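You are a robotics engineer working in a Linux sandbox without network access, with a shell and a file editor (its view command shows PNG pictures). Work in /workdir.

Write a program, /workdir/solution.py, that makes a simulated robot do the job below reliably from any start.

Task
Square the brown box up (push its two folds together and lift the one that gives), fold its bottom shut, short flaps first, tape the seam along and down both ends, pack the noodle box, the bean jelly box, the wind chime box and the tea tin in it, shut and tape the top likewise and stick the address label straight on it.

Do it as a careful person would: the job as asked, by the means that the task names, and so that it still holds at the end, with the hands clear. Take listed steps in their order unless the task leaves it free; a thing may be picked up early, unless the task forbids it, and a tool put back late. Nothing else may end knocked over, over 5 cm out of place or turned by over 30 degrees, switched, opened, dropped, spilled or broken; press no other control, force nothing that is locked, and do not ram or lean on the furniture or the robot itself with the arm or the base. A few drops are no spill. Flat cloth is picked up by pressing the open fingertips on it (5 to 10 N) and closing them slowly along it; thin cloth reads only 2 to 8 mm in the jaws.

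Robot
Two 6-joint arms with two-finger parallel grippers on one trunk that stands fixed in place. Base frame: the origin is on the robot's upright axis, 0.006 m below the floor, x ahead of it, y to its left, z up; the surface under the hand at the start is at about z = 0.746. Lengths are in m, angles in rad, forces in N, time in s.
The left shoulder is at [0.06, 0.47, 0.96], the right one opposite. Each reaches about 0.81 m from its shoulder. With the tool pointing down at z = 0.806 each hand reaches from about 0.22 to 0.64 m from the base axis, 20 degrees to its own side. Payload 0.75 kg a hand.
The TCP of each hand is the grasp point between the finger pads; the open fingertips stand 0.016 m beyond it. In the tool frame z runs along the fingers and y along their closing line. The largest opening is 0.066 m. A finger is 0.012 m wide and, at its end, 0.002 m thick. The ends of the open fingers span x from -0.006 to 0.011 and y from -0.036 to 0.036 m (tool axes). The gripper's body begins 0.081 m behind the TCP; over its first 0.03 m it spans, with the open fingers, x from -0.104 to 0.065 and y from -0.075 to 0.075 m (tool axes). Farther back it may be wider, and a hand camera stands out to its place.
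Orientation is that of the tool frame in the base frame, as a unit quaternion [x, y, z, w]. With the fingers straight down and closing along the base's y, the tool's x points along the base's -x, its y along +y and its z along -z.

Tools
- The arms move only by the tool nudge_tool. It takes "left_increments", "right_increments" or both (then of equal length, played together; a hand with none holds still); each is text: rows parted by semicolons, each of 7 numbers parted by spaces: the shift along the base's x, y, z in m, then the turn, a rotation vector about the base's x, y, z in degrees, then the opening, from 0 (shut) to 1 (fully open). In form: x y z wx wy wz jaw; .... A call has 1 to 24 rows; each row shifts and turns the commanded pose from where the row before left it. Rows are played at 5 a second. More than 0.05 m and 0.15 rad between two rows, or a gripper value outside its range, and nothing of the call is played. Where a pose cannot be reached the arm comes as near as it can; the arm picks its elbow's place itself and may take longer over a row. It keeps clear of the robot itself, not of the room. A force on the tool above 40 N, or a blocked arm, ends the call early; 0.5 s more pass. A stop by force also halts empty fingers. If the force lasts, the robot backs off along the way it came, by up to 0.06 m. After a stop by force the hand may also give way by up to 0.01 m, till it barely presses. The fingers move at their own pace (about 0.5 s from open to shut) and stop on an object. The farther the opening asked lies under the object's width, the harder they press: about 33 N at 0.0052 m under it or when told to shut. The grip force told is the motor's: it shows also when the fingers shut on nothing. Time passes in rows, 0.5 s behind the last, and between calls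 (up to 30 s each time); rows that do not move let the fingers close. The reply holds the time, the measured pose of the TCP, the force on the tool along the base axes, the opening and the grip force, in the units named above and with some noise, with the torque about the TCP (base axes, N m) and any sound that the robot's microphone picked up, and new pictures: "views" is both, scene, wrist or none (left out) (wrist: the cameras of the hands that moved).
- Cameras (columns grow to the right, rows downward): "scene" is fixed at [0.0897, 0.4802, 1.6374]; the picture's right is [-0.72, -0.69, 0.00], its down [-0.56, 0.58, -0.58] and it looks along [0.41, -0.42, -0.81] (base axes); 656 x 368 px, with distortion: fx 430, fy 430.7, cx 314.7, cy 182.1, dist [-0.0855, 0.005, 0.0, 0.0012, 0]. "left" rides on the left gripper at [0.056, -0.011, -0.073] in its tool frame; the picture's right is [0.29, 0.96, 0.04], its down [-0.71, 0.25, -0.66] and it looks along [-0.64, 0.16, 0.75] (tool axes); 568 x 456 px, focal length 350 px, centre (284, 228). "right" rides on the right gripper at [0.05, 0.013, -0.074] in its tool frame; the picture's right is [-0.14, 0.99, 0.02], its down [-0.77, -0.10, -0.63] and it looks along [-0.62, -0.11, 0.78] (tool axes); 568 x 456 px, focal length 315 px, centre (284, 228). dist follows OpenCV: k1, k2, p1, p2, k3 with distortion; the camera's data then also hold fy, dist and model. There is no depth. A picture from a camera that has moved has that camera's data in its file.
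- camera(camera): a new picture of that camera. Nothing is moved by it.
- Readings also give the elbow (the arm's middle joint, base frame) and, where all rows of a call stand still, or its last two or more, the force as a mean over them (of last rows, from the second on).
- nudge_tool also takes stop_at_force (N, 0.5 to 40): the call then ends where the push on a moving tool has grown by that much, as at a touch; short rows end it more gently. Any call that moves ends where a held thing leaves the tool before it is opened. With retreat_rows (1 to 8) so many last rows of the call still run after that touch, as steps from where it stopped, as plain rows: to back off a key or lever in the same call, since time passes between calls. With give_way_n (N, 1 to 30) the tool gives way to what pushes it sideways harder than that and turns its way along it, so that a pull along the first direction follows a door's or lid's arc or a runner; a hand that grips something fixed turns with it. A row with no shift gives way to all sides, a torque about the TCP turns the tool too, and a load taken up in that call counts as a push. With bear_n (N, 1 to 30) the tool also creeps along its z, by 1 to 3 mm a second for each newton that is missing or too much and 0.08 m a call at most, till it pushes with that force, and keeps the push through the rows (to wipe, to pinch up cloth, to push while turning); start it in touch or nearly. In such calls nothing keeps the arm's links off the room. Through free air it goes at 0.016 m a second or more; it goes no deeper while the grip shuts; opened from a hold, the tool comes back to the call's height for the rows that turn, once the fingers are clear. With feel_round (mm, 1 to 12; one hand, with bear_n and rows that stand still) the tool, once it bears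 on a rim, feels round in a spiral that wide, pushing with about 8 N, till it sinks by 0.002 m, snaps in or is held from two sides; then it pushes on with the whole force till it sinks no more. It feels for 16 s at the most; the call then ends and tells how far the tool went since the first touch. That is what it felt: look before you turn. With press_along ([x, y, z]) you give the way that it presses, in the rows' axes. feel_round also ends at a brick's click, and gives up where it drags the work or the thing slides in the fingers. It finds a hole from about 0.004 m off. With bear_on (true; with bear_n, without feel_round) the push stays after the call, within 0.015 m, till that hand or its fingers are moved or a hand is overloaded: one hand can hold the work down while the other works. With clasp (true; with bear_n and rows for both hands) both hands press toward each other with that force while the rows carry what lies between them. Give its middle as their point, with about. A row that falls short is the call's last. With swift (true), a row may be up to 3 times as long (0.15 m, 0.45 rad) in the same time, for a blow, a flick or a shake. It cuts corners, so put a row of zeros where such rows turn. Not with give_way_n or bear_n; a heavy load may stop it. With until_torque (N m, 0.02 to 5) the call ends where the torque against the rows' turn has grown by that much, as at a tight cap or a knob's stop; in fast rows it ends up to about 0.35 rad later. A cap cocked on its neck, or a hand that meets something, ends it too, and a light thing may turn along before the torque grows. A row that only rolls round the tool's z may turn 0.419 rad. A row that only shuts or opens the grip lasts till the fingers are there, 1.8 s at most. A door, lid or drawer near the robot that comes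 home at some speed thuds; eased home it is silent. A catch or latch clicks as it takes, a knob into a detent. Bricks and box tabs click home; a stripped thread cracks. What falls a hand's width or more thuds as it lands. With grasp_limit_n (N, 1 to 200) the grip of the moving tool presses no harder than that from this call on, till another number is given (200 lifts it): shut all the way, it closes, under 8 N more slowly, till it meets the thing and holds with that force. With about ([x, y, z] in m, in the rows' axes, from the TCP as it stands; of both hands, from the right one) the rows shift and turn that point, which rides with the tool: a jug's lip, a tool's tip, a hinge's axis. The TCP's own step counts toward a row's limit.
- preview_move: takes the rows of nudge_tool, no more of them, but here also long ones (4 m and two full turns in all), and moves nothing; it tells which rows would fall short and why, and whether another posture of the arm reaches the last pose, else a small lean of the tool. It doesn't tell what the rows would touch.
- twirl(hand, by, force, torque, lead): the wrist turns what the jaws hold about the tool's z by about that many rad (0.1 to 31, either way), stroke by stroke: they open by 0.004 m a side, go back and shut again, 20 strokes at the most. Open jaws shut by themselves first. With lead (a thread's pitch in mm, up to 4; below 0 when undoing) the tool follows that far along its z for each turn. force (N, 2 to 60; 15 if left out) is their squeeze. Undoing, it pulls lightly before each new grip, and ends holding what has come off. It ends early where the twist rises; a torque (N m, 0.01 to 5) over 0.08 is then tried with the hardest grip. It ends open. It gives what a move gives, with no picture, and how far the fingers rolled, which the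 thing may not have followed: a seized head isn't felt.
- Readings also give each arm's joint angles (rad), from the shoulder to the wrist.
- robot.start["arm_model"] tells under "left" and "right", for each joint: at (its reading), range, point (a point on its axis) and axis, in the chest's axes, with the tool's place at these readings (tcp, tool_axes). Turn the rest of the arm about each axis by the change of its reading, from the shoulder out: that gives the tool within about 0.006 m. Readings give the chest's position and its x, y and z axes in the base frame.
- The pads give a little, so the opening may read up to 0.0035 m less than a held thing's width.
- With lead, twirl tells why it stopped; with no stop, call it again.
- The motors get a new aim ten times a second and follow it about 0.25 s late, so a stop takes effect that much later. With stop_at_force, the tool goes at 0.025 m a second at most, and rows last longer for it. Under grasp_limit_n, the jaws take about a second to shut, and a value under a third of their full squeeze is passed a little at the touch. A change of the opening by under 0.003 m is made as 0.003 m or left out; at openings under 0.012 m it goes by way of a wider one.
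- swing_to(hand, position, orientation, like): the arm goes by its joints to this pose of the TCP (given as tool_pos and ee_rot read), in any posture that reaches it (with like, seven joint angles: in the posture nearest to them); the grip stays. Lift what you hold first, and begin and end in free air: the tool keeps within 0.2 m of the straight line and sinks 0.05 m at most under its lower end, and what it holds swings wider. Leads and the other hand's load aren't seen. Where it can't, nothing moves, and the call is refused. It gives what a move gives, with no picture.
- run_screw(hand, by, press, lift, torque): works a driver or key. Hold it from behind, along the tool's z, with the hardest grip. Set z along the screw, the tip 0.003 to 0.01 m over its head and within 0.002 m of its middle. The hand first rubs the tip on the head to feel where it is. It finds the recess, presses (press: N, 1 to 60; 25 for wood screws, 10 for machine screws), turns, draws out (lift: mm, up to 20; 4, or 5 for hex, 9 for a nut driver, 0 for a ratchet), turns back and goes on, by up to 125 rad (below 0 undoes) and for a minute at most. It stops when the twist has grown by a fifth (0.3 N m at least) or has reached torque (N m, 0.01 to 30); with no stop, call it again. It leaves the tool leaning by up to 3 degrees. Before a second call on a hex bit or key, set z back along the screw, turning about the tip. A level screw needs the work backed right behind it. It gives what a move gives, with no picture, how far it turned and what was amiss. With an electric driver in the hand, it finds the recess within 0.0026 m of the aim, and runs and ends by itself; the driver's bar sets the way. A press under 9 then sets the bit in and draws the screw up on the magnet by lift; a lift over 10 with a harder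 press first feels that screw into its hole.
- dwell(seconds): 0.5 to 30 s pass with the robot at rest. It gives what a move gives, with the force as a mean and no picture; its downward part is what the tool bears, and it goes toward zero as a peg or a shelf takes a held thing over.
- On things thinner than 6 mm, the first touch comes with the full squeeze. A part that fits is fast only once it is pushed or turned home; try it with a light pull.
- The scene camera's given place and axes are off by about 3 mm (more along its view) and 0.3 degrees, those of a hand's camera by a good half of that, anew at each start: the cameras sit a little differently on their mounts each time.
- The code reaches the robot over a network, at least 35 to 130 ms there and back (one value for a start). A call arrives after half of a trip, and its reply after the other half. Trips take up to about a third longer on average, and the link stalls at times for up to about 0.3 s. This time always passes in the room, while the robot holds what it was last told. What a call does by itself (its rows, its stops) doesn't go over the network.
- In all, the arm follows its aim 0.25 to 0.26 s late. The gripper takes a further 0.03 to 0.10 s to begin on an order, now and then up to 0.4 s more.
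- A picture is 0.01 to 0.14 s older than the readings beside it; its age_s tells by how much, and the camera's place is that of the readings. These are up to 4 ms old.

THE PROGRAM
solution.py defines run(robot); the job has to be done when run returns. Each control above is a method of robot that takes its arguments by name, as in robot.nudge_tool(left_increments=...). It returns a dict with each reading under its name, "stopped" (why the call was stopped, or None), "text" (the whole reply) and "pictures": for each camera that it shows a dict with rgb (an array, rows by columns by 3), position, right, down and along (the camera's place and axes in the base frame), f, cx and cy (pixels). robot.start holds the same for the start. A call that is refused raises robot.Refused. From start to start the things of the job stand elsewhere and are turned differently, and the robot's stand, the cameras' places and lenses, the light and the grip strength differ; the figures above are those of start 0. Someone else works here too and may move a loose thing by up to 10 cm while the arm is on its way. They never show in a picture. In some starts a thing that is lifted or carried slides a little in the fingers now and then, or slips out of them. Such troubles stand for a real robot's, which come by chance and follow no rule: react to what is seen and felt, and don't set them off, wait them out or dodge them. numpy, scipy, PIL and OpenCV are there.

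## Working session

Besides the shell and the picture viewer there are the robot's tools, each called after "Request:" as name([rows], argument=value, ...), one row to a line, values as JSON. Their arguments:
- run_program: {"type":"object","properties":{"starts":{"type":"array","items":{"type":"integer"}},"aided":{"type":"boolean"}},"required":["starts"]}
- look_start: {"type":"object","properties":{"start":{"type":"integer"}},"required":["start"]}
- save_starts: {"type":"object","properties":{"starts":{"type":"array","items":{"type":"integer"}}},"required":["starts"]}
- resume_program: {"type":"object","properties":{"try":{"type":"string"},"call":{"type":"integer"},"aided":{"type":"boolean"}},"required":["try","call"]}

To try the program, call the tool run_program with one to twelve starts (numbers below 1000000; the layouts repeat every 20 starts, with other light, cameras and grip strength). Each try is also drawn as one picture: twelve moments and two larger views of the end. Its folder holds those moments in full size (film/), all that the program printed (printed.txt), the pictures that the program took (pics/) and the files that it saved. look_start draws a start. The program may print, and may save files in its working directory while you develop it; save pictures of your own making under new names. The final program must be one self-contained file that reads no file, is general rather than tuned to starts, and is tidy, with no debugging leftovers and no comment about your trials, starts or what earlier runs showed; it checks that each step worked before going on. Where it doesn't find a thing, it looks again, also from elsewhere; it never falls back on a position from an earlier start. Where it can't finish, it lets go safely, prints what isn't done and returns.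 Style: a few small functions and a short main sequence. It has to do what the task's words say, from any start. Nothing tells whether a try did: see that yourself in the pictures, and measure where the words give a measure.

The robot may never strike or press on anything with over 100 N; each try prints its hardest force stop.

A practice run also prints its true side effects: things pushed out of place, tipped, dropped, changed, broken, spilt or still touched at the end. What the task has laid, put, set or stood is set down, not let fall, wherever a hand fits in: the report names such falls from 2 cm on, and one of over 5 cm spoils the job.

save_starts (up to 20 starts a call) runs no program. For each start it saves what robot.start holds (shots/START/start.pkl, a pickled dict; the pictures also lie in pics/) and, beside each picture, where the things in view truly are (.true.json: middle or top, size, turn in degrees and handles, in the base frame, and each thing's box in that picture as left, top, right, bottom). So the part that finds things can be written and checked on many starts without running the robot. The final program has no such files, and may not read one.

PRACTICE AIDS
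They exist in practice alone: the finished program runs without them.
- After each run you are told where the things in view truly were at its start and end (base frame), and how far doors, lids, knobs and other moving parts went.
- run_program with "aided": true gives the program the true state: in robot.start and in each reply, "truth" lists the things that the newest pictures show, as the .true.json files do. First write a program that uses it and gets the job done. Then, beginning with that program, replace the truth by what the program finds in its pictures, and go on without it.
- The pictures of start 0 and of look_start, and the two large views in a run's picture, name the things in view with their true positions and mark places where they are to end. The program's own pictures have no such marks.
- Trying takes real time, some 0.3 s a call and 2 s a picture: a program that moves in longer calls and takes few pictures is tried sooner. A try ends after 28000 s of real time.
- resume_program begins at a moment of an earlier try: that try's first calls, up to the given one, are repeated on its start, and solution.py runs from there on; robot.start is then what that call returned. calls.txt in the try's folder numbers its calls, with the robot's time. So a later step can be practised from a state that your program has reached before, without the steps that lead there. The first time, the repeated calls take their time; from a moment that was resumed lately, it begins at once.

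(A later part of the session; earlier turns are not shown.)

```bash
cd /workdir && cat src/a_geom.py src/b_arm.py
```

```text
"""Makes up a shipping box with two arms, packs it, tapes it shut and labels it.

Poses are 4 x 4 matrices in the robot's base frame. Lengths are in m, joint angles in rad and
all other angles in degrees.
"""
import itertools
from collections import namedtuple
from functools import cached_property, lru_cache

import cv2
import numpy as np
from scipy.optimize import least_squares
from scipy.spatial import cKDTree
from scipy.spatial.transform import Rotation


class Trouble(Exception):
    """A step did not work."""


# ---------------------------------------------------------------- geometry

X, Y, Z = np.eye(3)
BASE = np.eye(4)
CUBE = np.array(list(itertools.product((-0.5, 0.5), repeat=3)))
DRUM = np.array([(np.cos(a) / 2, np.sin(a) / 2, z) for z in (-0.5, 0.5) for a in np.arange(24) * np.pi / 12])


def vec(*values):
    return np.array(values, float)


def norm(v):
    return float(np.linalg.norm(v))


def unit(v):
    return np.asarray(v, float) / norm(v)


def sin(degrees):
    return np.sin(np.radians(degrees))


def cos(degrees):
    return np.cos(np.radians(degrees))


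def wrap(degrees, period=360):
    return (degrees + period / 2) % period - period / 2


def rot(rotation_vector):
    return cv2.Rodrigues(np.asarray(rotation_vector, float))[0]


def rotvec(T):
    return Rotation.from_matrix(T[:3, :3]).as_rotvec()


def pose(p, R=BASE[:3, :3]):
    T = np.eye(4)
    T[:3, :3], T[:3, 3] = R, p
    return T


def shift(*p):
    return pose(np.ravel(p))


def turn(axis, degrees):
    return pose(0, rot(axis * np.radians(degrees)))


def level(x, y, z, yaw):
    """The pose of a thing that lies level."""
    return shift(x, y, z) @ turn(Z, yaw)


def yaw_of(T):
    return float(np.degrees(np.arctan2(T[1, 0], T[0, 0])))


def inv(T):
    return pose(-T[:3, :3].T @ T[:3, 3], T[:3, :3].T)


def apply(T, points):
    return np.asarray(points, float) @ T[:3, :3].T + T[:3, 3]


def pointing(p, z, y):
    """The pose at p with its z axis along z and its y axis as near to y as can be."""
    z = unit(z)
    x = unit(np.cross(y, z))
    return pose(p, np.column_stack([x, np.cross(z, x), z]))


def blend(A, B, t):
    return pose(A[:3, 3] * (1 - t) + B[:3, 3] * t, rot(rotvec(B @ inv(A)) * t) @ A[:3, :3])


def apart(A, B):
    """Distance and angle (rad) between two poses."""
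    return vec(norm(A[:3, 3] - B[:3, 3]), np.arccos(np.clip((np.sum(A[:3, :3] * B[:3, :3]) - 1) / 2, -1, 1)))


class Block(namedtuple("Block", "T size shape", defaults=[CUBE])):
    """A cuboid or a cylinder, centred on its pose."""

    @property
    def corners(self):
        return apply(self.T, self.shape * self.size)

    @property
    def skin(self):
        return skin(self.corners) if len(self.shape) == len(CUBE) else self.corners

    def moved(self, T):
        return self._replace(T=T @ self.T)

    def gaps(self, points):
        """How far outside each of the points lies."""
        local = np.abs((points - self.T[:3, 3]) @ self.T[:3, :3]).T
        if len(self.shape) > len(CUBE):
            local[0], local[1] = np.hypot(local[0], local[1]), 0
        x, y, z = local - self.size[:, None] / 2
        return (np.sqrt(np.maximum(x, 0) ** 2 + np.maximum(y, 0) ** 2 + np.maximum(z, 0) ** 2)
                + np.minimum(np.maximum(np.maximum(x, y), z), 0))


def span(T, low, high, shape=CUBE):
    """The block between two opposite corners that are given in the frame T."""
    return Block(T @ shift(np.add(low, high) / 2), np.abs(np.subtract(high, low)), shape)


def skin(corners, spacing=0.012):
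    """Points all over the faces of a body with eight corners."""
    counts = [int(norm(corners[k] - corners[0]) / spacing) + 2 for k in (4, 2, 1)]
    grid = np.array(list(itertools.product(*(np.linspace(-1, 1, n) for n in counts))))
    grid = grid[np.abs(grid).max(1) > 0.999]
    return np.prod(0.5 + grid[:, None] * CUBE, axis=2) @ corners


def clearance(points, blocks, enough=0.03):
    """The least gap between the points and the blocks; a gap over `enough` counts as that."""
    middle = points.mean(0, keepdims=True)
    reach = np.sqrt(np.square(points - middle).sum(1).max()) + enough
    return min([enough] + [block.gaps(points).min() for block in blocks if block.gaps(middle) < reach])


# ---------------------------------------------------------------- arms

UPPER_ARM, FOREARM, HAND, CRANK = 0.3059, 0.300, 0.200, 0.1965
JOINT_LOW = vec(-3.0, -1.78, 0.06, -3.0, -1.8, -3.0)
JOINT_HIGH = vec(3.0, 1.19, 3.05, 3.0, 2.15, 3.0)
FRICTION = vec(0.002, 0.016, 0.005, 0.002, 0.003, 0.003)  # how far a joint trails its command
STIFFNESS = vec(110, 270, 700, 85, 140, 16)  # N m / rad
LEVER = vec(0.5, 0.5, 0.4, 0.2, 0.22, 0.12)  # about how far a joint moves the hand, m / rad
PARKED = vec(-0.1, -0.4, 1.8, 0, 1.6, 0)
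OPEN = 0.066
TIP = shift(0.003, 0, 0.016)  # midway between the fingertips, in the tool frame

Plan = namedtuple("Plan", "cost q way opening choice")


def tip_at(T, p, z, y):
    """The tool pose with the fingertips at p, the fingers along z and closing along y, all in the frame T."""
    return T @ pointing(p, z, y) @ inv(TIP)


def finger_parts(opening):
    """The corners of the two fingers in the tool frame."""
    sections = [((-0.002, 0.008), (0.0, 0.002), 0.016), ((-0.03, 0.03), (0.005, 0.031), -0.054),
                ((-0.03, 0.03), (0.0, 0.031), -0.072)]
    return [np.array([(xs[i], side * (opening / 2 + ys[j]), z) for i in (0, 1) for j in (0, 1) for xs, ys, z in ends])
            for side in (-1, 1) for ends in zip(sections, sections[1:])]


PALM = [span(BASE, low, high).corners for low, high in (
    ((-0.02, -0.075, -0.096), (0.02, 0.075, -0.072)), ((-0.035, -0.04, -0.2), (0.035, 0.04, -0.096)),
    ((0.02, -0.03, -0.11), (0.068, 0.03, -0.067)), ((-0.117, -0.027, -0.145), (-0.035, 0.027, -0.092)))]


@lru_cache(maxsize=None)
def hand_skin(opening):
    return np.vstack([skin(part, 0.011) for part in finger_parts(opening)] + [skin(part, 0.016) for part in PALM])


class Arm:
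    """Kinematics and state of one arm. Joint angles are the true ones unless named otherwise."""

    def __init__(self, name, start):
        self.name = name
        self.sign = -1.0 if name == "left" else 1.0
        self.shoulder = np.add(start["chest position"], start["arm_model"][name]["point"][1])
        tool = pose(start[name + "_tool_pos"], Rotation.from_quat(start[name + "_ee_rot"]).as_matrix())
        self.camera = inv(tool) @ camera_pose(start["pictures"][name])
        self.mount_error = BASE
        self.offset = np.zeros(6)  # true joint angles less their readings
        self.opening = OPEN
        self.carry()
        self.read(start)
        self.lose_track()

    def read(self, reply):
        self.reading = np.delete(reply[self.name + "_joint angles"], 2)
        self.width = reply[self.name + "_gripper_width"]

    def lose_track(self):
        """Guess the commanded pose from the readings, till the next swing sets it anew."""
        self.lost = True
        self.trim = np.zeros(6)  # lasting difference between reading and command
        self.lead = np.zeros(6)  # how far the command runs ahead to overcome friction
        self.wanted = self.reading
        self.command = self.step_to(self.q)

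    def carry(self, blocks=(), weight=0.0):
        """Note what the hand holds: its blocks in the tool frame, and its weight in N."""
        self.cargo, self.weight = list(blocks), weight
        self.cargo_skin = [block.skin for block in blocks]

    @property
    def q(self):
        return self.reading + self.offset

    @property
    def goal(self):
        return self.wanted + self.offset

    @property
    def at(self):
        """Where the tool is."""
        return self.fk(self.q)

    @property
    def aim(self):
        """Where the tool was last sent."""
        return self.fk(self.goal)

    def links(self, q):
        """Elbow, wrist and tool pose."""
        base = rot(Z * self.sign * q[0])
        elbow = self.shoulder + base @ vec(np.sin(q[1] + CRANK), 0, np.cos(q[1] + CRANK)) * UPPER_ARM
        fore = base @ rot(Y * (q[1] + q[2]))
        wrist = elbow + fore[:, 2] * FOREARM
        R = fore @ rot(Z * self.sign * q[3]) @ rot(Y * q[4]) @ rot(Z * self.sign * q[5])
        return elbow, wrist, pose(wrist + R[:, 2] * HAND, R)

    def fk(self, q):
        return self.links(q)[2]

    def postures(self, T):
        """All joint angles that put the tool at T."""
        w = T[:3, 3] - T[:3, 2] * HAND - self.shoulder
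        d = norm(w)
        if not 0.2 < d < UPPER_ARM + FOREARM - 0.006:
            return []
        yaw, lean = np.arctan2(w[1], w[0]), np.arctan2(np.hypot(w[0], w[1]), w[2])
        upper = lean - np.arccos((UPPER_ARM ** 2 + d * d - FOREARM ** 2) / (2 * UPPER_ARM * d)) - CRANK
        fore = lean + np.arccos((FOREARM ** 2 + d * d - UPPER_ARM ** 2) / (2 * FOREARM * d))
        M = (rot(Z * yaw) @ rot(Y * fore)).T @ T[:3, :3]
        both = [vec(self.sign * yaw, upper, fore - upper, self.sign * np.arctan2(k * M[1, 2], k * M[0, 2]),
                    k * np.arccos(np.clip(M[2, 2], -1, 1)), self.sign * np.arctan2(k * M[2, 1], -k * M[2, 0]))
                for k in (1, -1)]
        return [q for q in both if np.all((JOINT_LOW < q - self.offset) & (q - self.offset < JOINT_HIGH))]

    def ik(self, T, near):
        found = self.postures(T)
        if not found:
            raise Trouble(f"the {self.name} hand cannot reach {T[:3, 3].round(3)}")
        return min(found, key=lambda q: np.abs(q - near).sum())

    def strain(self, q):
        """How awkward a posture is: stretched out, near a straight wrist or near a stop. 1 is the most to use."""
        stretch = norm(self.links(q)[1] - self.shoulder) + 0.009 * self.weight
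        to_stop = np.minimum(q - self.offset - JOINT_LOW, JOINT_HIGH - q + self.offset).min()
        return max((stretch - 0.5) / 0.075, (0.45 - abs(q[4] - self.offset[4])) / 0.25, (0.3 - to_stop) / 0.27, 0)

    def give(self, q, force, point):
        """How far the joints give under a force at a point of the tool frame."""
        elbow, wrist, T = self.links(q)
        across = rot(Z * self.sign * q[0]) @ Y
        axes = [Z * self.sign, across, across, unit(wrist - elbow) * self.sign,
                T[:3, :3] @ rot(-Z * self.sign * q[5]) @ Y, T[:3, 2] * self.sign]
        levers = apply(T, point) - [self.shoulder, self.shoulder, elbow, wrist, wrist, wrist]
        return np.sum(np.cross(levers, force) * axes, axis=1) / STIFFNESS

    def pressing(self, T, force, point=TIP[:3, 3]):
        """The pose to aim at so that the tool, held up at T, presses with that force."""
        return next((self.fk(q + self.give(q, force, point)) for q in self.postures(T)), T)

    def sag(self, q):
        """How far the joints give under the weight of the arm and its cargo."""
        elbow, wrist, T = self.links(q)
        out = rot(Z * self.sign * q[0]) @ X
        hand, fore = T[:3, 3] - wrist, unit(wrist - elbow)
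        pitch_axis = T[:3, :3] @ rot(-Z * self.sign * q[5]) @ Y
        a, b, c = (elbow - self.shoulder) @ out, (wrist - elbow) @ out, hand @ out
        own = vec(0, 0.088 * a + 0.03 * b + 0.025 * c - 0.005, 0.023 * b,
                  -0.044 * self.sign * np.cross(fore, hand)[2], -0.018 * np.cross(pitch_axis, hand)[2], 0)
        return own + (self.give(q, -self.weight * Z, self.cargo[0].T[:3, 3]) if self.weight else 0)

    def step_to(self, q):
        """Make q the goal and return the command that brings the arm there."""
        self.lead = np.clip(self.lead + 4 * (q - self.goal), -FRICTION, FRICTION)
        self.wanted = q - self.offset
        return self.fk(self.wanted + self.lead - self.sag(q) - self.trim)

    def hand_points(self, T, opening):
        """Points on the hand and its cargo."""
        return apply(T, np.vstack([hand_skin(round(opening, 3))] + self.cargo_skin))

    def limbs(self, q):
        """Upper arm and forearm as blocks."""
        elbow, wrist, _ = self.links(q)
        across = rot(Z * self.sign * q[0]) @ Y
        return [Block(pointing((a + b) / 2, b - a, across), vec(thick, 0.09, 0.35))
                for a, b, thick in ((self.shoulder, elbow, 0.13), (elbow, wrist, 0.07))]

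    def blocks(self, q):
        """The whole arm as an obstacle."""
        T = self.fk(q)
        hand = [span(T, part.min(0), part.max(0)) for part in finger_parts(self.opening) + PALM]
        return hand + self.limbs(q) + [block.moved(T) for block in self.cargo]

    def choose(self, way_of, blocks, touched=(), **ranges):
        """The best of the ways way_of(**choice), for all choices from the ranges; early values are preferred.

        A way is a list of tool poses, and one of the ranges is the opening. Only the ends of the fingers may come
        near the touched blocks. A cost over 1 tells that the way is too tight or too far off.
        """
        best = Plan(np.inf, None, [self.aim], self.opening, None)
        for ranks in sorted(itertools.product(*(range(len(values)) for values in ranges.values())), key=sum):
            if 0.02 * sum(ranks) > best.cost:
                break
            choice = {name: values[k] for (name, values), k in zip(ranges.items(), ranks)}
            way, points = way_of(**choice), hand_skin(round(choice["opening"], 3))
            cost, q = self.effort(way)
            cost += 0.02 * sum(ranks)
            tight = 0.0
            for T in way:
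                if cost + tight < best.cost:
                    room = min(clearance(self.hand_points(T, choice["opening"]), blocks),
                               clearance(apply(T, points[points[:, 2] < -0.03]), touched))
                    tight = max(tight, max(1.2 - room / 0.012, 0) ** 2)
            if cost + tight < best.cost:
                best = Plan(cost + tight, q, way, choice["opening"], choice)
        return best

    def effort(self, way):
        """How hard it is on the arm to follow a way, and the posture to begin it in."""
        options = [(np.inf, None)]
        for q in self.postures(way[0]):
            try:
                path = list(itertools.accumulate(way[1:], lambda near, T: self.ik(T, near), initial=q))
            except Trouble:
                continue
            flips = any(np.abs(b - a)[3:].max() > 1.2 + 1.5 * apart(A, B)[1]
                        for a, b, A, B in zip(path, path[1:], way, way[1:]))
            if not flips:
                options.append((0.7 * max(map(self.strain, path)) ** 3 + 0.08 * norm((q - self.goal) * LEVER), q))
        return min(options, key=lambda option: option[0])

    def exits(self, q):
        """Short chains of postures that lead from q out into free air."""
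        T = self.fk(q)
        inward = unit((self.shoulder - T[:3, 3]) * (1, 1, 0))
        chains = [[q]]
        for back, up in itertools.product((0, 0.05), (0, 0.06, 0.14, 0.24)):
            steps = [-back * T[:3, 2]] * (back > 0) + [-back * T[:3, 2] + up * (Z + inward * up)] * (up > 0)
            if steps and all(self.postures(shift(step) @ T) for step in steps):
                chains.append([q] + [self.ik(shift(step) @ T, q) for step in steps])
        chains = [chain for chain in chains if all(self.strain(k) < max(1, self.strain(q)) for k in chain[1:])]
        return chains + [chain + [vec(chain[-1][0], -0.1, 1.6, *chain[-1][3:])] for chain in chains]

    def route(self, q, blocks):
        """The shortest chain of joint moves from the present goal to q that keeps clear of the blocks."""
        def room(k):
            forearm = self.limbs(k)[1].corners
            return min(clearance(self.hand_points(self.fk(k), max(self.opening, self.width)), blocks),
                       clearance(np.vstack(np.linspace(forearm[::2], forearm[1::2], 8)), blocks) + 0.01)

        @lru_cache(maxsize=None)
        def free(a, b):
            count = int(norm(np.subtract(a, b) * LEVER) / 0.014) + 2
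            return all(room(k) > min(0.02, *(gap - 0.003 + 0.1 * norm((k - end) * LEVER) for end, gap in ends))
                       for k in np.random.default_rng(0).permutation(np.linspace(a, b, count)))

        ends = [(k, room(k)) for k in (self.goal, q)]
        chains = [out + back[::-1] for out, back in itertools.product(self.exits(self.goal), self.exits(q))]
        for chain in sorted(chains, key=lambda chain: np.linalg.norm(np.diff(chain, axis=0) * LEVER, axis=1).sum()):
            if all(free(tuple(a), tuple(b)) for a, b in zip(chain, chain[1:])):
                return chain
        raise Trouble(f"there is no clear way for the {self.name} arm")


def row_text(A, B, opening):
    return " ".join(f"{v:.6f}" for v in (*(B - A)[:3, 3], *np.degrees(rotvec(B @ inv(A))), min(opening / OPEN, 1)))


class Motion:
    """Moves both arms."""

    def __init__(self, robot):
        self.robot = robot
        self.left, self.right = self.arms = Arm("left", robot.start), Arm("right", robot.start)

    def other(self, arm):
        return self.right if arm is self.left else self.left

    def call(self, control, arms=(), **arguments):
        """Use one of the robot's controls, which moves the given arms."""
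        try:
            reply = getattr(self.robot, control)(**arguments)
        except self.robot.Refused as refusal:
            raise Trouble(f"the robot refused a move: {refusal}")
        for arm in self.arms:
            arm.read(reply)
        if reply["stopped"] or "out of reach" in reply["text"] and "grasp_limit_n" not in arguments:
            for arm in arms:
                arm.lose_track()
            raise Trouble(f"a move was cut short: {reply['stopped'] or 'out of reach'}")
        return reply

    def wait(self, seconds):
        self.call("dwell", seconds=seconds)

    def swing(self, arm, q):
        """Go to q through free air; this also makes the commanded pose known."""
        arm.command, arm.lost = arm.step_to(q), False
        self.call("swing_to", [arm], hand=arm.name, position=arm.command[:3, 3].tolist(),
                  orientation=Rotation.from_matrix(arm.command[:3, :3]).as_quat().tolist(),
                  like=np.insert(q - arm.offset, 2, 0).tolist())

    def play(self, paths, **options):
        """Follow joint paths, one for each arm that moves; the shorter path waits at its end."""
        rows = {arm: [] for arm in paths}
        for k in range(max(map(len, paths.values()))):
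            targets = {arm: arm.step_to(path[min(k, len(path) - 1)]) for arm, path in paths.items()}
            parts = max(int(max(apart(arm.command, T) / (0.048, 0.145))) + 1 for arm, T in targets.items())
            for arm, T in targets.items():
                way = [blend(arm.command, T, part / parts) for part in range(parts + 1)]
                rows[arm] += [row_text(A, B, arm.opening) for A, B in zip(way, way[1:])]
                arm.command = T
        count = len(next(iter(rows.values())))
        for chunk in np.array_split(np.arange(count), (count + 23) // 24):
            texts = {arm.name + "_increments": ";".join(rows[arm][k] for k in chunk) for arm in paths}
            self.call("nudge_tool", paths, **texts, **options)

    def move(self, ways, speed=0.1):
        """Go along straight lines through the given poses, the arms keeping in step."""
        paths = {arm: [arm.goal] for arm in ways}
        for targets in zip(*ways.values()):
            legs = {arm: (arm.fk(paths[arm][-1]), T) for arm, T in zip(ways, targets)}
            parts = max(int(max(apart(*leg) / (speed / 5, min(speed * 1.4, 0.13)))) + 1 for leg in legs.values())
            for (arm, leg), k in itertools.product(legs.items(), range(parts)):
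                paths[arm].append(arm.ik(blend(*leg, (k + 1) / parts), paths[arm][-1]))
                if np.abs(paths[arm][-1] - paths[arm][-2]).max() > 0.7:
                    raise Trouble(f"the {arm.name} wrist would flip")
        self.play({arm: path[1:] for arm, path in paths.items()})

    def go(self, arm, *way, speed=0.1):
        self.move({arm: way}, speed)

    def travel(self, arm, q, blocks):
        """Go to the posture q by a clear route."""
        blocks = blocks + self.other(arm).blocks(self.other(arm).q)
        for last_try in (False, False, True):
            chain = arm.route(q, blocks)
            pace = np.maximum(LEVER / (0.025 if arm.cargo else 0.045), 1 / 0.16)
            path = [k for a, b in zip(chain, chain[1:]) for k in np.linspace(a, b, int(norm((b - a) * pace)) + 2)[1:]]
            try:
                if arm.lost:
                    self.swing(arm, path[0])
                return self.play({arm: path})
            except Trouble:
                if last_try:
                    raise

    def settle(self, *arms):
        """In free air, take out what is left between goal and reading."""
        for _ in range(3):
            off = [arm for arm in arms if max(apart(arm.at, arm.aim) / (0.0015, 0.008)) > 1]
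            if not off:
                return
            for arm in off:
                error = arm.q - arm.goal
                arm.trim = np.clip(arm.trim + 0.8 * error, -0.04, 0.04)
                arm.lead = np.clip(arm.lead - 4 * error, -FRICTION, FRICTION)
            self.play({arm: [arm.goal] for arm in off})

    def grip(self, arm, opening, force=200):
        arm.opening = opening
        self.play({arm: [arm.goal] * 2}, grasp_limit_n=force)
```

```bash
cd /workdir && cat src/c_view.py src/d_things.py
```

```text
# ---------------------------------------------------------------- pictures

MAP_CELL = 0.004
MAP = np.stack(np.meshgrid(np.arange(0.1, 0.9, MAP_CELL), np.arange(-0.75, 0.75, MAP_CELL), [0]), -1)[:, :, 0]


def camera_pose(picture):
    axes = np.column_stack([picture["right"], picture["down"], picture["along"]])
    return pose(picture["position"], Rotation.from_matrix(axes).as_matrix())


def ramp(values, zero, one):
    return np.clip((values - zero) / (one - zero), 0, 1)


def sample(image, pixels):
    """The image's values at a grid of pixels, NaN outside it."""
    grid = np.clip(pixels, -9, 9999).astype(np.float32)
    return cv2.remap(np.float32(image), grid[..., 0], grid[..., 1], cv2.INTER_LINEAR, borderValue=(np.nan,) * 3)


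class View:
    """A picture with its camera and with the arms' readings at that moment."""

    def __init__(self, picture, arms, arm=None):
        self.raw = np.asarray(picture["rgb"])
        self.f = vec(picture["f"], picture.get("fy", picture["f"]))
        self.c = vec(picture["cx"], picture["cy"]) - 0.5
        self.dist = np.array(picture.get("dist", np.zeros(5)), float)
        self.told, self.arm = camera_pose(picture), arm
        self.states = {other: (other.reading, other.width, other.cargo) for other in arms}
        self.white = np.ones(3)
        self.correct(BASE)

    def correct(self, scene_error):
        """Put the camera where it truly is."""
        if self.arm:
            reading = self.states[self.arm][0]
            self.T = self.arm.fk(reading + self.arm.offset) @ inv(self.arm.fk(reading)) @ self.told @ self.arm.mount_error
        else:
            self.T = self.told @ scene_error

    def project(self, points):
        v = (points - self.T[:3, 3]) @ self.T[:3, :3]
        depth = np.maximum(v[..., 2], 1e-3)
        x, y = v[..., 0] / depth, v[..., 1] / depth
        k1, k2, p1, p2, k3 = self.dist
        r2 = np.minimum(x * x + y * y, 2.0)
        gain = 1 + r2 * (k1 + r2 * (k2 + r2 * k3))
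        return np.stack([x * gain + 2 * p1 * x * y + p2 * (r2 + 2 * x * x),
                         y * gain + p1 * (r2 + 2 * y * y) + 2 * p2 * x * y], -1) * self.f + self.c

    def cover(self, bodies):
        """The pixels that convex bodies, each given by its corners, take up."""
        mask = np.zeros(self.raw.shape[:2], np.uint8)
        for corners in bodies:
            if apply(inv(self.T), corners)[:, 2].min() > -0.02:
                hull = cv2.convexHull(np.int32(np.clip(self.project(corners), -3e4, 3e4) * 8))
                cv2.fillConvexPoly(mask, hull, 1, shift=3)
        return mask

    def hidden(self, blocks=(), cargo=True):
        """The pixels that show the robot or one of the blocks."""
        bodies = [block.corners for block in blocks]
        for arm, (reading, width, held) in self.states.items():
            q = reading + arm.offset
            parts = finger_parts(width) + PALM * (arm is not self.arm) + [block.corners for block in held] * cargo
            bodies += [apply(arm.fk(q), part) for part in parts]
            bodies += [limb.corners for limb in arm.limbs(q) if arm is not self.arm]
        return cv2.dilate(self.cover(bodies), np.ones((7, 7) if self.arm else (3, 3))) > 0

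    def table_grey(self, height):
        """Colours of the grey pixels in the middle of the table, each scaled to a mean of 1."""
        grid = MAP[70:290:2, 50:140:2] + height * Z
        colours = sample(np.where(self.hidden()[..., None], np.nan, self.raw), self.project(grid)).reshape(-1, 3)
        high, low = colours.max(1), colours.min(1)
        colours = colours[(high < 248) & (low > 55) & (high < 1.45 * low)]
        return colours / colours.mean(1, keepdims=True)

    @cached_property
    def rgb(self):
        return np.float32(np.minimum(self.raw / self.white, 255 / self.white.max()))

    @cached_property
    def tint(self):
        """Hue (0 red, 60 yellow, 120 green, 240 blue) and strength of each pixel's colour."""
        r, g, b = cv2.split(np.log(cv2.GaussianBlur(self.rgb, (0, 0), 0.7) + 12))
        return cv2.cartToPolar(r - (g + b) / 2, (g - b) * 0.866, angleInDegrees=True)[::-1]

    @cached_property
    def lightness(self):
        """Each pixel's brightness against that of the picture's light parts."""
        grey = self.rgb.max(2)
        return grey / np.percentile(grey, 88)


def tinted(hue, spread, weakest, strongest=9.0):
    """A colour: a function that tells for each pixel of a view how like it is, from 0 to 1."""
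    def likeness(view):
        hues, strength = view.tint
        return (ramp(np.abs(wrap(hues - hue)), spread + 8, spread) * ramp(strength, 0.55 * weakest, weakest)
                * ramp(strength, 1.25 * strongest, strongest))
    return likeness


def dark(view):
    return ramp(view.lightness, 0.72, 0.58) * ramp(view.tint[1], 0.42, 0.3)


def not_dark(view):
    return 1 - dark(view)


def white(view):
    return ramp(view.lightness, 0.72, 0.86) * ramp(view.tint[1], 0.2, 0.12)


def printed(view):
    """Dark strokes on a light ground."""
    ground = cv2.morphologyEx(view.lightness, cv2.MORPH_CLOSE, np.ones((17, 17)))
    ink = ramp(view.lightness / ground, 0.8, 0.55) * ramp(ground, 0.7, 0.85) * ramp(view.tint[1], 0.25, 0.15)
    return ramp(cv2.blur(ink, (7, 7)), 0, 0.4)


def either(*colours):
    return lambda view: np.max([colour(view) for colour in colours], axis=0)


def both(*colours):
    return lambda view: np.min([colour(view) for colour in colours], axis=0)


def filled(colour):
    """The colour's patches together with what is printed on them."""
    def likeness(view):
        patches = cv2.morphologyEx(np.uint8(colour(view) > 0.5), cv2.MORPH_CLOSE, np.ones((3, 3)))
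        result = np.zeros(patches.shape, np.float32)
        for contour in cv2.findContours(patches, cv2.RETR_EXTERNAL, cv2.CHAIN_APPROX_SIMPLE)[0]:
            hull, (x, y, w, h) = cv2.convexHull(contour), cv2.boundingRect(contour)
            if patches[y:y + h, x:x + w].sum() > 0.22 * cv2.contourArea(hull):
                cv2.fillConvexPoly(result, hull, 1)
        return result
    return likeness


def from_above(views, colour, hidden, height):
    """How much of the colour each view shows in each cell of the map, taken at that height; NaN where it is not seen."""
    return np.array([sample(np.where(mask, np.nan, colour(view)), view.project(MAP + height * Z))
                     for view, mask in zip(views, hidden)])


def search(views, marks, hidden, yaws, allowed=1):
    """The few places (x, y and yaw) where a thing is most likely to lie.

    The marks are (block, colour) pairs of the thing at the origin. Each should show its colour, and its surroundings not.
    """
    maps = []
    for block, colour in marks:
        seen = from_above(views, colour, hidden, block.T[2, 3])
        maps.append(np.float32((np.nansum(seen, 0) + 0.05) / (np.isfinite(seen).sum(0) + 0.3)) ** 2)
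    peaks = []
    for yaw in yaws:
        score = allowed
        for (block, _), likeness in zip(marks, maps):
            outline = apply(turn(Z, yaw), block.corners)[:, :2] / MAP_CELL
            half = int(np.abs(outline).max()) + 8
            inside = np.zeros((2 * half + 1,) * 2, np.float32)
            cv2.fillConvexPoly(inside, cv2.convexHull(np.int32((outline + half) * 8)), 1, shift=3)
            around = cv2.dilate(inside, np.ones((15, 15))) - cv2.dilate(inside, np.ones((7, 7)))
            contrast = cv2.filter2D(likeness, -1, inside / inside.sum() - 1.7 * around / around.sum())
            score = score * (np.maximum(contrast, 0) + 0.02)
        cell = np.unravel_index(score.argmax(), score.shape)
        peaks.append(vec(score[cell], *MAP[cell][:2], yaw))
    places = []
    for peak in sorted(peaks, key=lambda peak: -peak[0]):
        if all(np.abs((peak[1:] - place) / (0.03, 0.03, 14)).max() > 1 for place in places):
            places.append(peak[1:])
    return places[:5]


def outline_points(view, bodies, hidden, merged):
    """Points on the visible outline of convex bodies, as weights on their corners, and the outward directions there."""
    pixels = view.project(np.vstack(bodies))
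    count = len(pixels)
    weights, normals, first = [np.zeros((0, count))], [np.zeros((0, 2))], 0
    for corners in bodies:
        hull = first + cv2.convexHull(np.float32(pixels[first:first + len(corners)]), returnPoints=False)[:, 0]
        first += len(corners)
        for i, j in zip(hull, np.roll(hull, -1)):
            edge = pixels[j] - pixels[i]
            if 1.5 < norm(edge) < 3000:
                t = np.linspace(0, 1, 2 * int(norm(edge) / 7) + 3)[1::2]
                weights.append(np.zeros((len(t), count)))
                weights[-1][:, i], weights[-1][:, j] = 1 - t, t
                normals.append(np.tile(unit((edge[1], -edge[0])), (len(t), 1)))
    weights, normals = np.vstack(weights), np.vstack(normals)
    if len(weights):
        at = view.project(weights @ np.vstack(bodies))[None]
        keep = (sample(hidden, at)[0] == 0) & (sample(view.cover(bodies * merged), at + 2.5 * normals)[0] < 0.3)
        weights, normals = weights[keep], normals[keep]
    return weights, normals


def find_edges(view, likeness, pixels, normals, reach, merged):
    """How far out along each normal the colour ends; NaN where it is not seen to end."""
    steps = np.arange(-reach - 5.0, reach + 6.0)
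    lines = pixels[:, None] + normals[:, None] * steps[:, None]
    beside = normals[:, None, ::-1] * (1.5, -1.5)
    like = sample(likeness, lines)
    rgb = np.mean([sample(view.rgb, lines + k * beside) for k in (-1, 0, 1)], axis=0)
    middle = np.arange(5, len(steps) - 5)
    inside, outside = (np.max([like[:, middle + side * k] for k in ks], axis=0) for side, ks in ((-1, (2, 3)), (1, (3,))))
    slope = np.nan_to_num(np.linalg.norm(np.gradient(rgb, axis=1), axis=2))
    sharp = np.sqrt(slope[:, middle] / (slope[:, middle] + 12))
    score = np.nan_to_num(inside - merged * outside) * sharp * (1 - 0.15 * np.abs(steps[middle]) / reach)
    score *= (slope[:, middle] >= slope[:, middle - 1]) & (slope[:, middle] >= slope[:, middle + 1])
    rows, best = np.arange(len(pixels)), middle[score.argmax(1)]
    before, peak, after = (slope[rows, best + k] for k in (-1, 0, 1))
    fraction = np.clip((before - after) / (2 * (before + after - 2 * peak) - 1e-6), -0.5, 0.5)
    return np.where(score.max(1) > 0.22, steps[best] + fraction, np.nan)


Fit = namedtuple("Fit", "values seen agreed share")


def fit(views, blocks_of, guess, doubt, colour, hidden, reaches=(16, 10, 5, 3, 2), merged=True):
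    """Adjust the values until the outline of blocks_of(values) lies on the colour's edges in the views.

    doubt tells how far off each guess may be. Unless they are merged, each block has an outline of its own.
    The result also tells how many outline points each view shows, how many of them agree, and their share in all.
    """
    likeness = [np.where(mask, np.nan, colour(view)) for view, mask in zip(views, hidden)]

    def bodies_at(change):
        return [block.corners for block in blocks_of(guess + change * doubt)]

    def misses(change):
        corners = np.vstack(bodies_at(change))
        return [np.sum((view.project(weights @ corners) - edge) * normals, axis=1) for view, weights, normals, edge in marks]

    def residuals(change):
        miss = np.nan_to_num(np.concatenate(misses(change))) / scale
        return np.r_[np.sign(miss) * np.sqrt(np.log1p(miss ** 2)) * 0.5, change]

    change = np.zeros(len(guess))
    for reach in reaches:
        bodies, marks, scale = bodies_at(change), [], max(reach / 4, 0.7)
        for view, like, mask in zip(views, likeness, hidden):
            weights, normals = outline_points(view, bodies, mask, merged)
            edge = view.project(weights @ np.vstack(bodies))
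            if len(edge):
                edge += normals * find_edges(view, like, edge, normals, reach if view.arm else reach // 3 + 2, merged)[:, None]
            marks.append((view, weights, normals, edge))
        change = least_squares(residuals, change, max_nfev=6, ftol=1e-3).x
    seen, agreed = np.transpose([(len(miss), np.sum(np.abs(miss) < 2)) for miss in misses(change)])
    return Fit(guess + change * doubt, seen, agreed, agreed.sum() / (seen.sum() + 10))


# ---------------------------------------------------------------- the things of the job

BROWN = tinted(36, 13, 0.26, 0.62)
CARD, FLAP = 0.004, 0.0813
SHORT, LONG = (0, 2), (1, 3)  # the walls, counted round the box from the one on its +x side
HALF = (0.115, 0.08, 0.115, 0.08)  # from the box's middle to the inside of each wall
HINGE = (0.0465, 0.0505, 0.0465, 0.0505)  # from the middle of each wall to its flaps


class Carton:
    """The brown box. Its x runs along the seams and its z toward the end that is being worked on."""

    def __init__(self, T, corner=2.0, upper=(0, 0, 0, 0), lower=(0, 0, 0, 0)):
        self.T, self.corner = T, corner  # the corner angle is 90 when the box is square
        self.upper, self.lower = vec(*upper), vec(*lower)  # how far each flap is folded inward

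    def wall(self, k):
        """The frame in the middle of a wall's inner face, with x outward."""
        if k in SHORT:
            return self.T @ turn(Z, 90 * k) @ level(HALF[k], 0, 0, self.corner - 90)
        return self.T @ turn(Z, 90 * k) @ shift(HALF[k] * sin(self.corner), -HALF[k] * cos(self.corner), 0)

    def walls(self):
        return [span(self.wall(k), (0, -HALF[k - 1], -HINGE[k]), (CARD, HALF[k - 1], HINGE[k])) for k in range(4)]

    def flaps(self, end):
        return [span(self.wall(k) @ shift(0, 0, end * HINGE[k]) @ turn(Y, -end * angle),
                     (0, 0.0027 - HALF[k - 1], 0), (CARD, HALF[k - 1] - 0.0027, end * FLAP))
                for k, angle in enumerate(self.upper if end > 0 else self.lower)]

    def blocks(self):
        return self.walls() + self.flaps(1) + self.flaps(-1)

    def at(self, T):
        return Carton(T, self.corner, self.upper, self.lower)

    def resting(self, height):
        """The same box, raised or lowered so that it rests on that height."""
        return self.at(shift(0, 0, height - min(block.corners[:, 2].min() for block in self.blocks())) @ self.T)


def lying_carton(x, y, table, yaw, corner):
    return Carton(level(x, y, table + CARD + HALF[1] * sin(corner), yaw) @ turn(X, 90), corner)


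BLUE, WINE = tinted(217, 12, 0.3), tinted(-1, 16, 0.27, 0.62)
CREAM = both(tinted(48, 16, 0.11, 0.3), lambda view: ramp(view.lightness, 0.4, 0.55))
GREEN, GOLD, MINT = tinted(103, 20, 0.2), tinted(52, 12, 0.25), tinted(145, 18, 0.15)
RED, ORANGE = tinted(2, 13, 0.62), tinted(35, 11, 0.75)


class Kind:
    """A loose thing. Its frame is on the table; the fingers close along its y."""

    size, yaws = vec(), range(0, 180, 5)
    spins, pitches = (0, 180), (0, 10, -10, 20, -20, 30, -30, 45, 60)  # how the hand may be turned and leant on it
    force, weight, merged = 12, 1.0, True

    def __init__(self, name, colour, **traits):
        self.__dict__.update(name=name, colour=colour, **traits)

    def bulk(self, size):
        """The room that it takes up."""
        return [Block(shift(0, 0, size[2] / 2), size, CUBE if len(self.yaws) > 1 else DRUM)]

    def body(self, size):
        """The parts whose outline, in its colour, tells exactly where it is."""
        return self.bulk(size)

    @cached_property
    def marks(self):
        """The parts, with their colours, that tell it from other things."""
        return [(self.bulk(self.size)[0], filled(self.colour))]

    def hold(self, size):
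        """Where the fingertips take it."""
        return vec(0, 0, size[2] - 0.02)

    def openings(self, size):
        return [min(size[1] + play, OPEN) for play in (0.015, 0.009)]


class Thing(namedtuple("Thing", "kind T size")):
    def blocks(self):
        return [block.moved(self.T) for block in self.kind.bulk(self.size)]


def patch(width, height, shape=CUBE):
    return Block(shift(0, 0, height), vec(width, width, 0), shape)


NOODLES = Kind("noodle box", BLUE, size=vec(0.17, 0.05, 0.032))
JELLY = Kind("bean jelly box", WINE, size=vec(0.125, 0.044, 0.03))
CHIME = Kind("wind chime box", either(CREAM, white), size=vec(0.055, 0.055, 0.054), spins=(0, 90, 180, 270),
             yaws=range(0, 90, 5), marks=[(patch(0.054, 0.02), filled(CREAM)), (patch(0.024, 0.054), printed)], merged=False,
             body=lambda size: [Block(shift(0, 0, size[2] / 2), size), Block(shift(0, 0, size[2]), size * (1, 1, 0))])
TIN = Kind("tea tin", either(GREEN, GOLD), size=vec(0.05, 0.05, 0.07), spins=range(0, 360, 30), yaws=(0,),
           marks=[(patch(0.05, 0.015, DRUM), filled(GREEN)), (patch(0.05, 0.066, DRUM), filled(GOLD))])

HANDLE = span(BASE, (-0.153, -0.028, 0.014), (-0.023, -0.006, 0.044))
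ROLL = span(BASE, (-0.017, -0.045, 0.005), (0.091, 0.063, 0.054), DRUM)
HUB = span(BASE, (-0.001, -0.029, 0.054), (0.075, 0.047, 0.055), DRUM)
ROLLER = span(BASE, (0.1295, -0.0625, 0.003), (0.1535, -0.0385, 0.055), DRUM)
NOSE = span(BASE, (0.06, -0.055, 0.0), (0.14, -0.015, 0.055))
GUN = Kind("tape gun", either(RED, ORANGE), yaws=range(0, 360, 6), spins=(0,), pitches=(0,), force=200, weight=4.7,
           marks=[(HUB, RED), (HANDLE, RED)], body=lambda size: [ROLL, HANDLE], openings=lambda size: [0.04],
           bulk=lambda size: [ROLL, ROLLER, NOSE, HANDLE], hold=lambda size: vec(-0.037, -0.017, 0.021))

SHEET = span(BASE, (-0.038, -0.057, 0.075), (0.038, 0.057, 0.0755))
HEADER = span(BASE, (-0.038, 0.037, 0.075), (0.038, 0.057, 0.075))
FEEDER = span(BASE, (-0.06, -0.033, 0), (0.06, 0.085, 0.075))
LABEL = Kind("address label", either(white, MINT), yaws=range(0, 360, 6), body=lambda size: [SHEET],
             marks=[(SHEET, either(white, MINT)), (HEADER, MINT), (FEEDER, filled(dark))], bulk=lambda size: [SHEET, FEEDER])
```

```bash
cd /workdir && cat src/e_bench.py src/f_hands.py
```

```text
# ---------------------------------------------------------------- looking

CEILING = 0.085  # nothing loose stands higher on the table; the hands travel above it
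DEPTH = 0.47  # of the part of the table that is worked on
SPOTS = {"left": [(0.43, 0.0), (0.35, 0.3), (0.58, 0.3), (0.42, 0.48)], "right": [(0.43, -0.06), (0.33, -0.33), (0.52, -0.42)]}


def slight(change):
    return pose(change[:3], rot(change[3:]))


class Bench(Motion):
    """The robot with what it knows of the table and of the things on it."""

    def __init__(self, robot):
        super().__init__(robot)
        self.table = shift(0.3, 0, 0.746)  # a pose on its front edge, with x inward
        self.clutter = np.zeros((0, 3))
        self.box, self.things = None, {}
        self.scene_camera = Block(camera_pose(robot.start["pictures"]["scene"]), vec(0.12, 0.06, 0.06))
        self.scene_error, self.greys = BASE, {}

    def room(self):
        """The robot's platform, the scene camera and the back of the table."""
        return [span(BASE, (-0.4, -0.6, 0), (0.17, 0.6, 0.83)), self.scene_camera,
                span(self.table, (DEPTH + 0.02, -1, 0), (1, 1, 0.3))]

    def top(self, height=0.0):
        return span(self.table, (0, -1, -0.3), (1, 1, height))

    def loose(self, but=None):
        return [block for kind, thing in self.things.items() if kind is not but for block in thing.blocks()]

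    def carton(self):
        return self.box.blocks() if self.box else []

    def headroom(self, T):
        """How far a hand at T has to rise to be above all that is around it, with what it holds."""
        near = [block for block in self.carton() if block.gaps(T[None, :3, 3]) < 0.15]
        return max(max(block.corners[:, 2].max() for block in near + [self.top(CEILING)]) + 0.085 - T[2, 3], 0.04)

    def reach(self, arm, plan):
        """Bring the hand to the first pose of a plan."""
        if plan.cost > 2:
            raise Trouble(f"the {arm.name} hand has no room or no reach")
        arm.opening = arm.opening if arm.cargo else plan.opening
        self.travel(arm, plan.q, self.room() + self.carton() + [self.top(CEILING)])

    def snap(self, arm=None):
        """A picture by a hand's camera or by the scene camera."""
        name = arm.name if arm else "scene"
        self.wait(0.5)
        view = View(self.robot.camera(camera=name)["pictures"][name], self.arms, arm)
        view.correct(self.scene_error)
        self.greys[name] = (self.greys.get(name, [np.ones((1, 3))]) + [view.table_grey(self.table[2, 3])])[:10]
        view.white = np.median(np.vstack(self.greys[name]), axis=0)
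        return view

    def look(self, arm, target, side=0, elevation=55, distance=0.33, roll=0):
        """A picture of a point, taken about so far round from the arm's own direction and so steeply."""
        def way_of(opening, aside, steeper, farther):
            bearing = np.degrees(np.arctan2(*(target - arm.shoulder)[1::-1])) + (side + aside) * arm.sign
            gaze = (turn(Z, bearing) @ turn(Y, elevation + steeper))[:3, 0]
            eye = pointing(target - (distance + farther) * gaze, gaze, np.cross(Z, gaze)) @ turn(Z, roll * arm.sign)
            return [eye @ inv(pointing(arm.camera[:3, 3], (0.005, 0, 0.03) - arm.camera[:3, 3], Y))]

        other = self.other(arm)
        blocks = self.room() + self.carton() + [self.top(CEILING + 0.02)] + other.blocks(other.q)
        self.reach(arm, arm.choose(way_of, blocks, opening=[OPEN], aside=(0, 15, -15, 30, -30), steeper=(0, -8, 8, -16),
                                   farther=(0, 0.04, 0.08)))
        return self.snap(arm)

    def scan(self):
        """Pictures of the whole table."""
        views = []
        for arm in self.arms:
            views += [self.look(arm, vec(*spot, self.table[2, 3]), 0, 62, 0.43) for spot in SPOTS[arm.name]]
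            self.park(arm)
        return views + [self.snap()]

    def park(self, arm):
        self.reach(arm, Plan(0, PARKED, None, OPEN, None))

    def calibrate(self, views):
        """Find the flat box, and learn from pictures of it how far off the joints' readings and the cameras are."""
        flat = span(shift(0, 0, self.table[2, 3]), (-0.195, -0.13, 0), (0.195, 0.13, 0.01))
        x, y, yaw = search(views, [(flat, BROWN)], [view.hidden() for view in views], range(-180, 0, 4))[0]
        close = []
        for arm in self.arms:
            for side, elevation, roll in ((45, 55, -30), (0, 45, -90), (0, 52, 0), (-45, 55, 30), (0, 45, 90)):
                close.append(self.look(arm, vec(x, y, flat.T[2, 3]), side, elevation, 0.36, roll))
            self.park(arm)
        close.append(self.snap())

        def blocks_of(values):
            self.scene_error = slight(values[4:10])
            for arm, errors in zip(self.arms, values[10:].reshape(2, 12)):
                arm.offset, arm.mount_error = errors[:6], slight(errors[6:])
            for view in close:
                view.correct(self.scene_error)
            return lying_carton(*values[:4], 2).blocks()

        per_arm = [0.025, 0.004, 0.004, 0.05, 0.03, 0.04, 0.0015, 0.0015, 0.0025, 0.003, 0.003, 0.003]
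        doubt = vec(0.02, 0.02, 0.012, 5, 0.003, 0.003, 0.005, 0.005, 0.005, 0.005, *per_arm * 2)
        result = fit(close, blocks_of, vec(x, y, self.table[2, 3], yaw, *[0] * 30), doubt, BROWN,
                     [view.hidden() for view in close], (70, 40, 20, 8, 4, 2))
        blocks_of(result.values)
        for view in views:
            view.correct(self.scene_error)
        self.box, self.table = lying_carton(*result.values[:4], 2), shift(self.table[0, 3], 0, result.values[2])
        return result

    def find_edge(self, views):
        """Find the table's front edge, before which the floor shows dark."""
        seen = from_above(views, dark, [view.hidden() for view in views], self.table[2, 3])
        darkness = np.nansum(seen - 0.5, 0) / (np.isfinite(seen).sum(0) + 0.5) * (np.abs(MAP[..., 1]) < 0.42)
        yaws, depths = np.arange(-15, 16), np.arange(0, 0.5, MAP_CELL)
        before = np.cumsum([np.histogram(MAP @ turn(Z, yaw)[:3, 0], depths, weights=darkness)[0] for yaw in yaws], axis=1)
        i, j = np.unravel_index(before.argmax(), before.shape)
        self.table = turn(Z, yaws[i]) @ shift(depths[j + 1], 0, self.table[2, 3])

    def locate(self, kind, views, near=None):
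        """The likeliest place of a thing in the views, and the share of its outline that agrees with it."""
        inward = apply(inv(self.table), MAP)[..., 0]
        allowed = (0 < inward) & (inward < DEPTH)
        if near:
            allowed &= np.linalg.norm(MAP[..., :2] - near.T[:2, 3], axis=2) < 0.15
        marks = [(block.moved(shift(0, 0, self.table[2, 3])), colour) for block, colour in kind.marks]
        places = search(views, marks, [view.hidden() for view in views], kind.yaws, allowed)
        return max((self.refine(Thing(kind, level(x, y, self.table[2, 3], yaw), kind.size), views) for x, y, yaw in places),
                   key=lambda found: found[1])

    def refine(self, thing, views, size_doubt=0.05, reaches=(16, 10, 5, 3, 2)):
        def thing_of(values):
            return Thing(kind, level(*values[:2], thing.T[2, 3], values[2]), values[3:])

        kind = thing.kind
        result = fit(views, lambda values: [block.moved(thing_of(values).T) for block in kind.body(values[3:])],
                     vec(*thing.T[:2, 3], yaw_of(thing.T), *thing.size), vec(0.015, 0.015, 15, *kind.size * size_doubt),
                     kind.colour, [view.hidden() for view in views], reaches, kind.merged)
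        return thing_of(result.values), result.share

    def find(self, kind):
        """Look closely at a thing: where it was, then from other sides, then wherever a scan shows it."""
        for sides in ((-25, 25), (50, 0), (-25, 25), (-50, 0)):
            old = self.things[kind]
            arm = self.nearest_arm(old.T)
            views = [self.look(arm, old.T[:3, 3] + 0.03 * Z, side, 58, 0.3) for side in sides]
            self.things[kind], share = self.locate(kind, views, old)
            if share > 0.62:
                return self.things[kind]
            self.things[kind] = self.locate(kind, self.scan())[0] if sides[0] > 0 else old
        raise Trouble(f"the {kind.name} is not to be found")

    def nearest_arm(self, T):
        return min(self.arms, key=lambda arm: norm(T[:3, 3] - arm.shoulder))

    def find_box(self, corner=0.1, flaps=0.1):
        """Look at the box, which is about as expected, from both sides. The arguments tell how unsure its angles are."""
        def box_of(values):
            T = shift(*values[:2], 0) @ pose(old.T[:3, 3]) @ turn(Z, values[2]) @ pose(0, old.T[:3, :3])
            return Carton(T, old.corner + values[3], old.upper + values[4:8], old.lower + values[8:]).resting(self.table[2, 3])

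        old, views = self.box, []
        for side, elevation in ((0, 45), (25, 35), (-25, 55)):
            views += [self.look(arm, old.T[:3, 3], side, elevation, 0.38) for arm in self.arms if not arm.cargo] + [self.snap()]
            result = fit(views, lambda values: box_of(values).blocks(), np.zeros(12),
                         vec(0.02, 0.02, 8, corner, *[flaps] * 4, *[3] * 4), either(BROWN, ORANGE),
                         [view.hidden(self.loose()) for view in views], (40, 24, 12, 6, 3, 2))
            if result.share > 0.6:
                self.box = box_of(result.values)
                return self.box
        raise Trouble("the box is not as it should be")

    def survey(self):
        """Find the table and everything on it."""
        for arm in self.arms:
            self.swing(arm, PARKED)
        for _ in range(3):
            views = self.scan()
            if self.calibrate(views).share > 0.7:
                break
        else:
            raise Trouble("the flat box is not to be found")
        self.find_edge(views)
        for kind in (NOODLES, JELLY, CHIME, TIN, GUN, LABEL):
            self.things[kind], share = self.locate(kind, views)
            if share < 0.5:
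                self.find(kind)
        bare = from_above(views, lambda view: not_dark(view) * (view.tint[1] < 0.12), [view.hidden() for view in views], self.table[2, 3])
        cells = MAP[np.nan_to_num(bare).max(0) < 0.5] + self.table[2, 3] * Z
        self.clutter = cells[np.min([block.gaps(cells) for block in self.loose() + self.carton()], axis=0) > 0.04]


# ---------------------------------------------------------------- taking and putting things

ABOVE = CEILING + 0.03


class Missed(Trouble):
    """A thing was not where the hand went for it, or did not stay in the fingers."""


def raised(T, height):
    return shift(0, 0, height) @ T


def hold_on(thing, spin):
    """The level frame at the place where the fingertips take a thing."""
    return thing.T @ shift(thing.kind.hold(thing.size)) @ turn(Z, spin)


def grasp(hold, pitch):
    return tip_at(hold, (0, 0, 0), (sin(pitch), 0, -cos(pitch)), Y)


def take(bench, arm, kind, plan):
    """Check from close by that a thing is still there, and shut the fingers on it."""
    bench.reach(arm, plan)
    thing, spin, pitch = bench.things[kind], plan.choice["spin"], plan.choice["pitch"]
    bench.go(arm, raised(grasp(hold_on(thing, spin), pitch), 0.045))
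    bench.settle(arm)
    seen, share = bench.refine(thing, [bench.snap(arm)], 0.001, (30, 16, 8, 4, 3))
    if share < 0.4 or max(apart(seen.T, thing.T) / (0.012, 0.12)) > 1:
        raise Missed(f"the {kind.name} has moved")
    T = grasp(hold_on(seen, spin), pitch)
    bench.go(arm, raised(T, 0.032), speed=0.05)
    bench.settle(arm)
    bench.go(arm, T, speed=0.04)
    bench.grip(arm, 0, kind.force)
    arm.carry([block.moved(inv(T)) for block in seen.blocks()], kind.weight)
    if abs(arm.width + 0.001 - np.ptp(arm.cargo[-1].corners[:, 1])) > 0.006:
        raise Missed(f"the fingers did not shut well on the {kind.name}")
    bench.things[kind] = seen
    return T


def put(bench, arm, kind, taken_at, T, opening):
    """Set down what was taken with the tool at taken_at, with the tool at T, and let go."""
    bench.go(arm, raised(T, 0.012), speed=0.06)
    bench.go(arm, raised(T, -0.002), speed=0.025)
    bench.grip(arm, opening)
    arm.carry()
    bench.things[kind] = bench.things[kind]._replace(T=T @ inv(taken_at) @ bench.things[kind].T)


def let_go(bench, arm):
    """Open the hand and lift it clear."""
    arm.carry()
    if arm.lost:
        bench.swing(arm, arm.q)
    bench.grip(arm, min(arm.width + 0.012, OPEN))
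    bench.go(arm, raised(arm.aim, bench.headroom(arm.aim)))


def again(bench, attempt, *arguments):
    """Make an attempt at handling a thing, and make it anew where the thing was missed."""
    for last in (False, False, False, True):
        try:
            return attempt(bench, *arguments)
        except Missed:
            if last:
                raise
            let_go(bench, min(bench.arms, key=lambda arm: (not arm.cargo, arm.at[2, 3])))


def transfer(bench, kind, moves_for):
    """Take a thing and set it down elsewhere. moves_for(thing) lists functions from its hold to where that may go."""
    def way_of(opening, spin, pitch, move):
        there = grasp(move(hold_on(thing, spin)), pitch)
        here = grasp(hold_on(thing, spin), pitch)
        return [raised(here, ABOVE), here] + [raised(there, up) for up in (bench.headroom(there), 0.04, 0)]

    thing = bench.find(kind)
    arm = bench.nearest_arm(thing.T)
    plan = arm.choose(way_of, bench.room() + bench.loose(kind), bench.carton() + thing.blocks(),
                      opening=kind.openings(thing.size), spin=kind.spins, pitch=kind.pitches, move=moves_for(thing))
    taken_at = take(bench, arm, kind, plan)
    bench.go(arm, raised(taken_at, 0.03), speed=0.03)
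    bench.go(arm, plan.way[0])
    bench.reach(arm, plan._replace(q=arm.ik(plan.way[2], arm.goal)))
    bench.go(arm, plan.way[3])
    bench.settle(arm)
    put(bench, arm, kind, taken_at, plan.way[4], min(plan.opening, arm.width + 0.01))
    bench.go(arm, plan.way[2])


def set_aside(bench, kind, points):
    """Move a thing to the nearest free place that is out of the way of a hand that is to pass through the points."""
    def moves_for(thing):
        own = np.vstack([block.skin for block in thing.blocks()])
        others = bench.loose(kind) + bench.carton() + bench.room() + [span(bench.table, (-1, -1, -1), (-0.01, 1, 1))]
        avoided = np.vstack([points[points[:, 2] < own[:, 2].max() + 0.01], bench.clutter])
        steps = [vec(cos(bearing), sin(bearing), 0) * length for bearing in range(0, 360, 15) for length in np.arange(0.02, 0.25, 0.015)]
        steps.sort(key=lambda step: norm(step) - 20 * min(clearance(avoided - step, thing.blocks()) + 0.01,
                                                          clearance(own + step, others), 0.022))
        return [shift(step).dot for step in steps[:3]]

    again(bench, transfer, kind, moves_for)


def perform(bench, hands, approach, work, leave=(), hold=0, speed=0.07, **ranges):
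    """Let the hands go through stages in step; hands[arm](arm, *stage, **choice) is the pose of each at a stage.

    The approach is through free air. The last stage of the work is held for some seconds. For each hand the best
    choice is made from the ranges, and things that are in the way even so are first set aside.
    """
    def best(arm, blocks):
        return arm.choose(lambda opening, **choice: [hands[arm](arm, *stage, **choice) for stage in (*approach, *work, *leave)],
                          bench.room() + blocks, [bench.top()], **ranges)

    for arm in hands:
        if best(arm, bench.loose()).cost > 1:
            plan = best(arm, bench.things[LABEL].blocks())
            points = np.vstack([arm.hand_points(T, plan.opening) for T in plan.way])
            for kind, thing in bench.things.items():
                if kind is not LABEL and clearance(points, thing.blocks()) < 0.005:
                    set_aside(bench, kind, points)
    plans = {arm: best(arm, bench.loose()) for arm in hands}
    for arm, plan in plans.items():
        bench.reach(arm, plan)
    first, last = len(approach), len(approach) + len(work)
    bench.move({arm: plan.way[:first] for arm, plan in plans.items()})
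    bench.settle(*hands)
    bench.move({arm: plan.way[first:last] for arm, plan in plans.items()}, speed)
    if hold:
        bench.wait(hold)
    if leave:
        bench.move({arm: plan.way[last:] for arm, plan in plans.items()}, speed)
```

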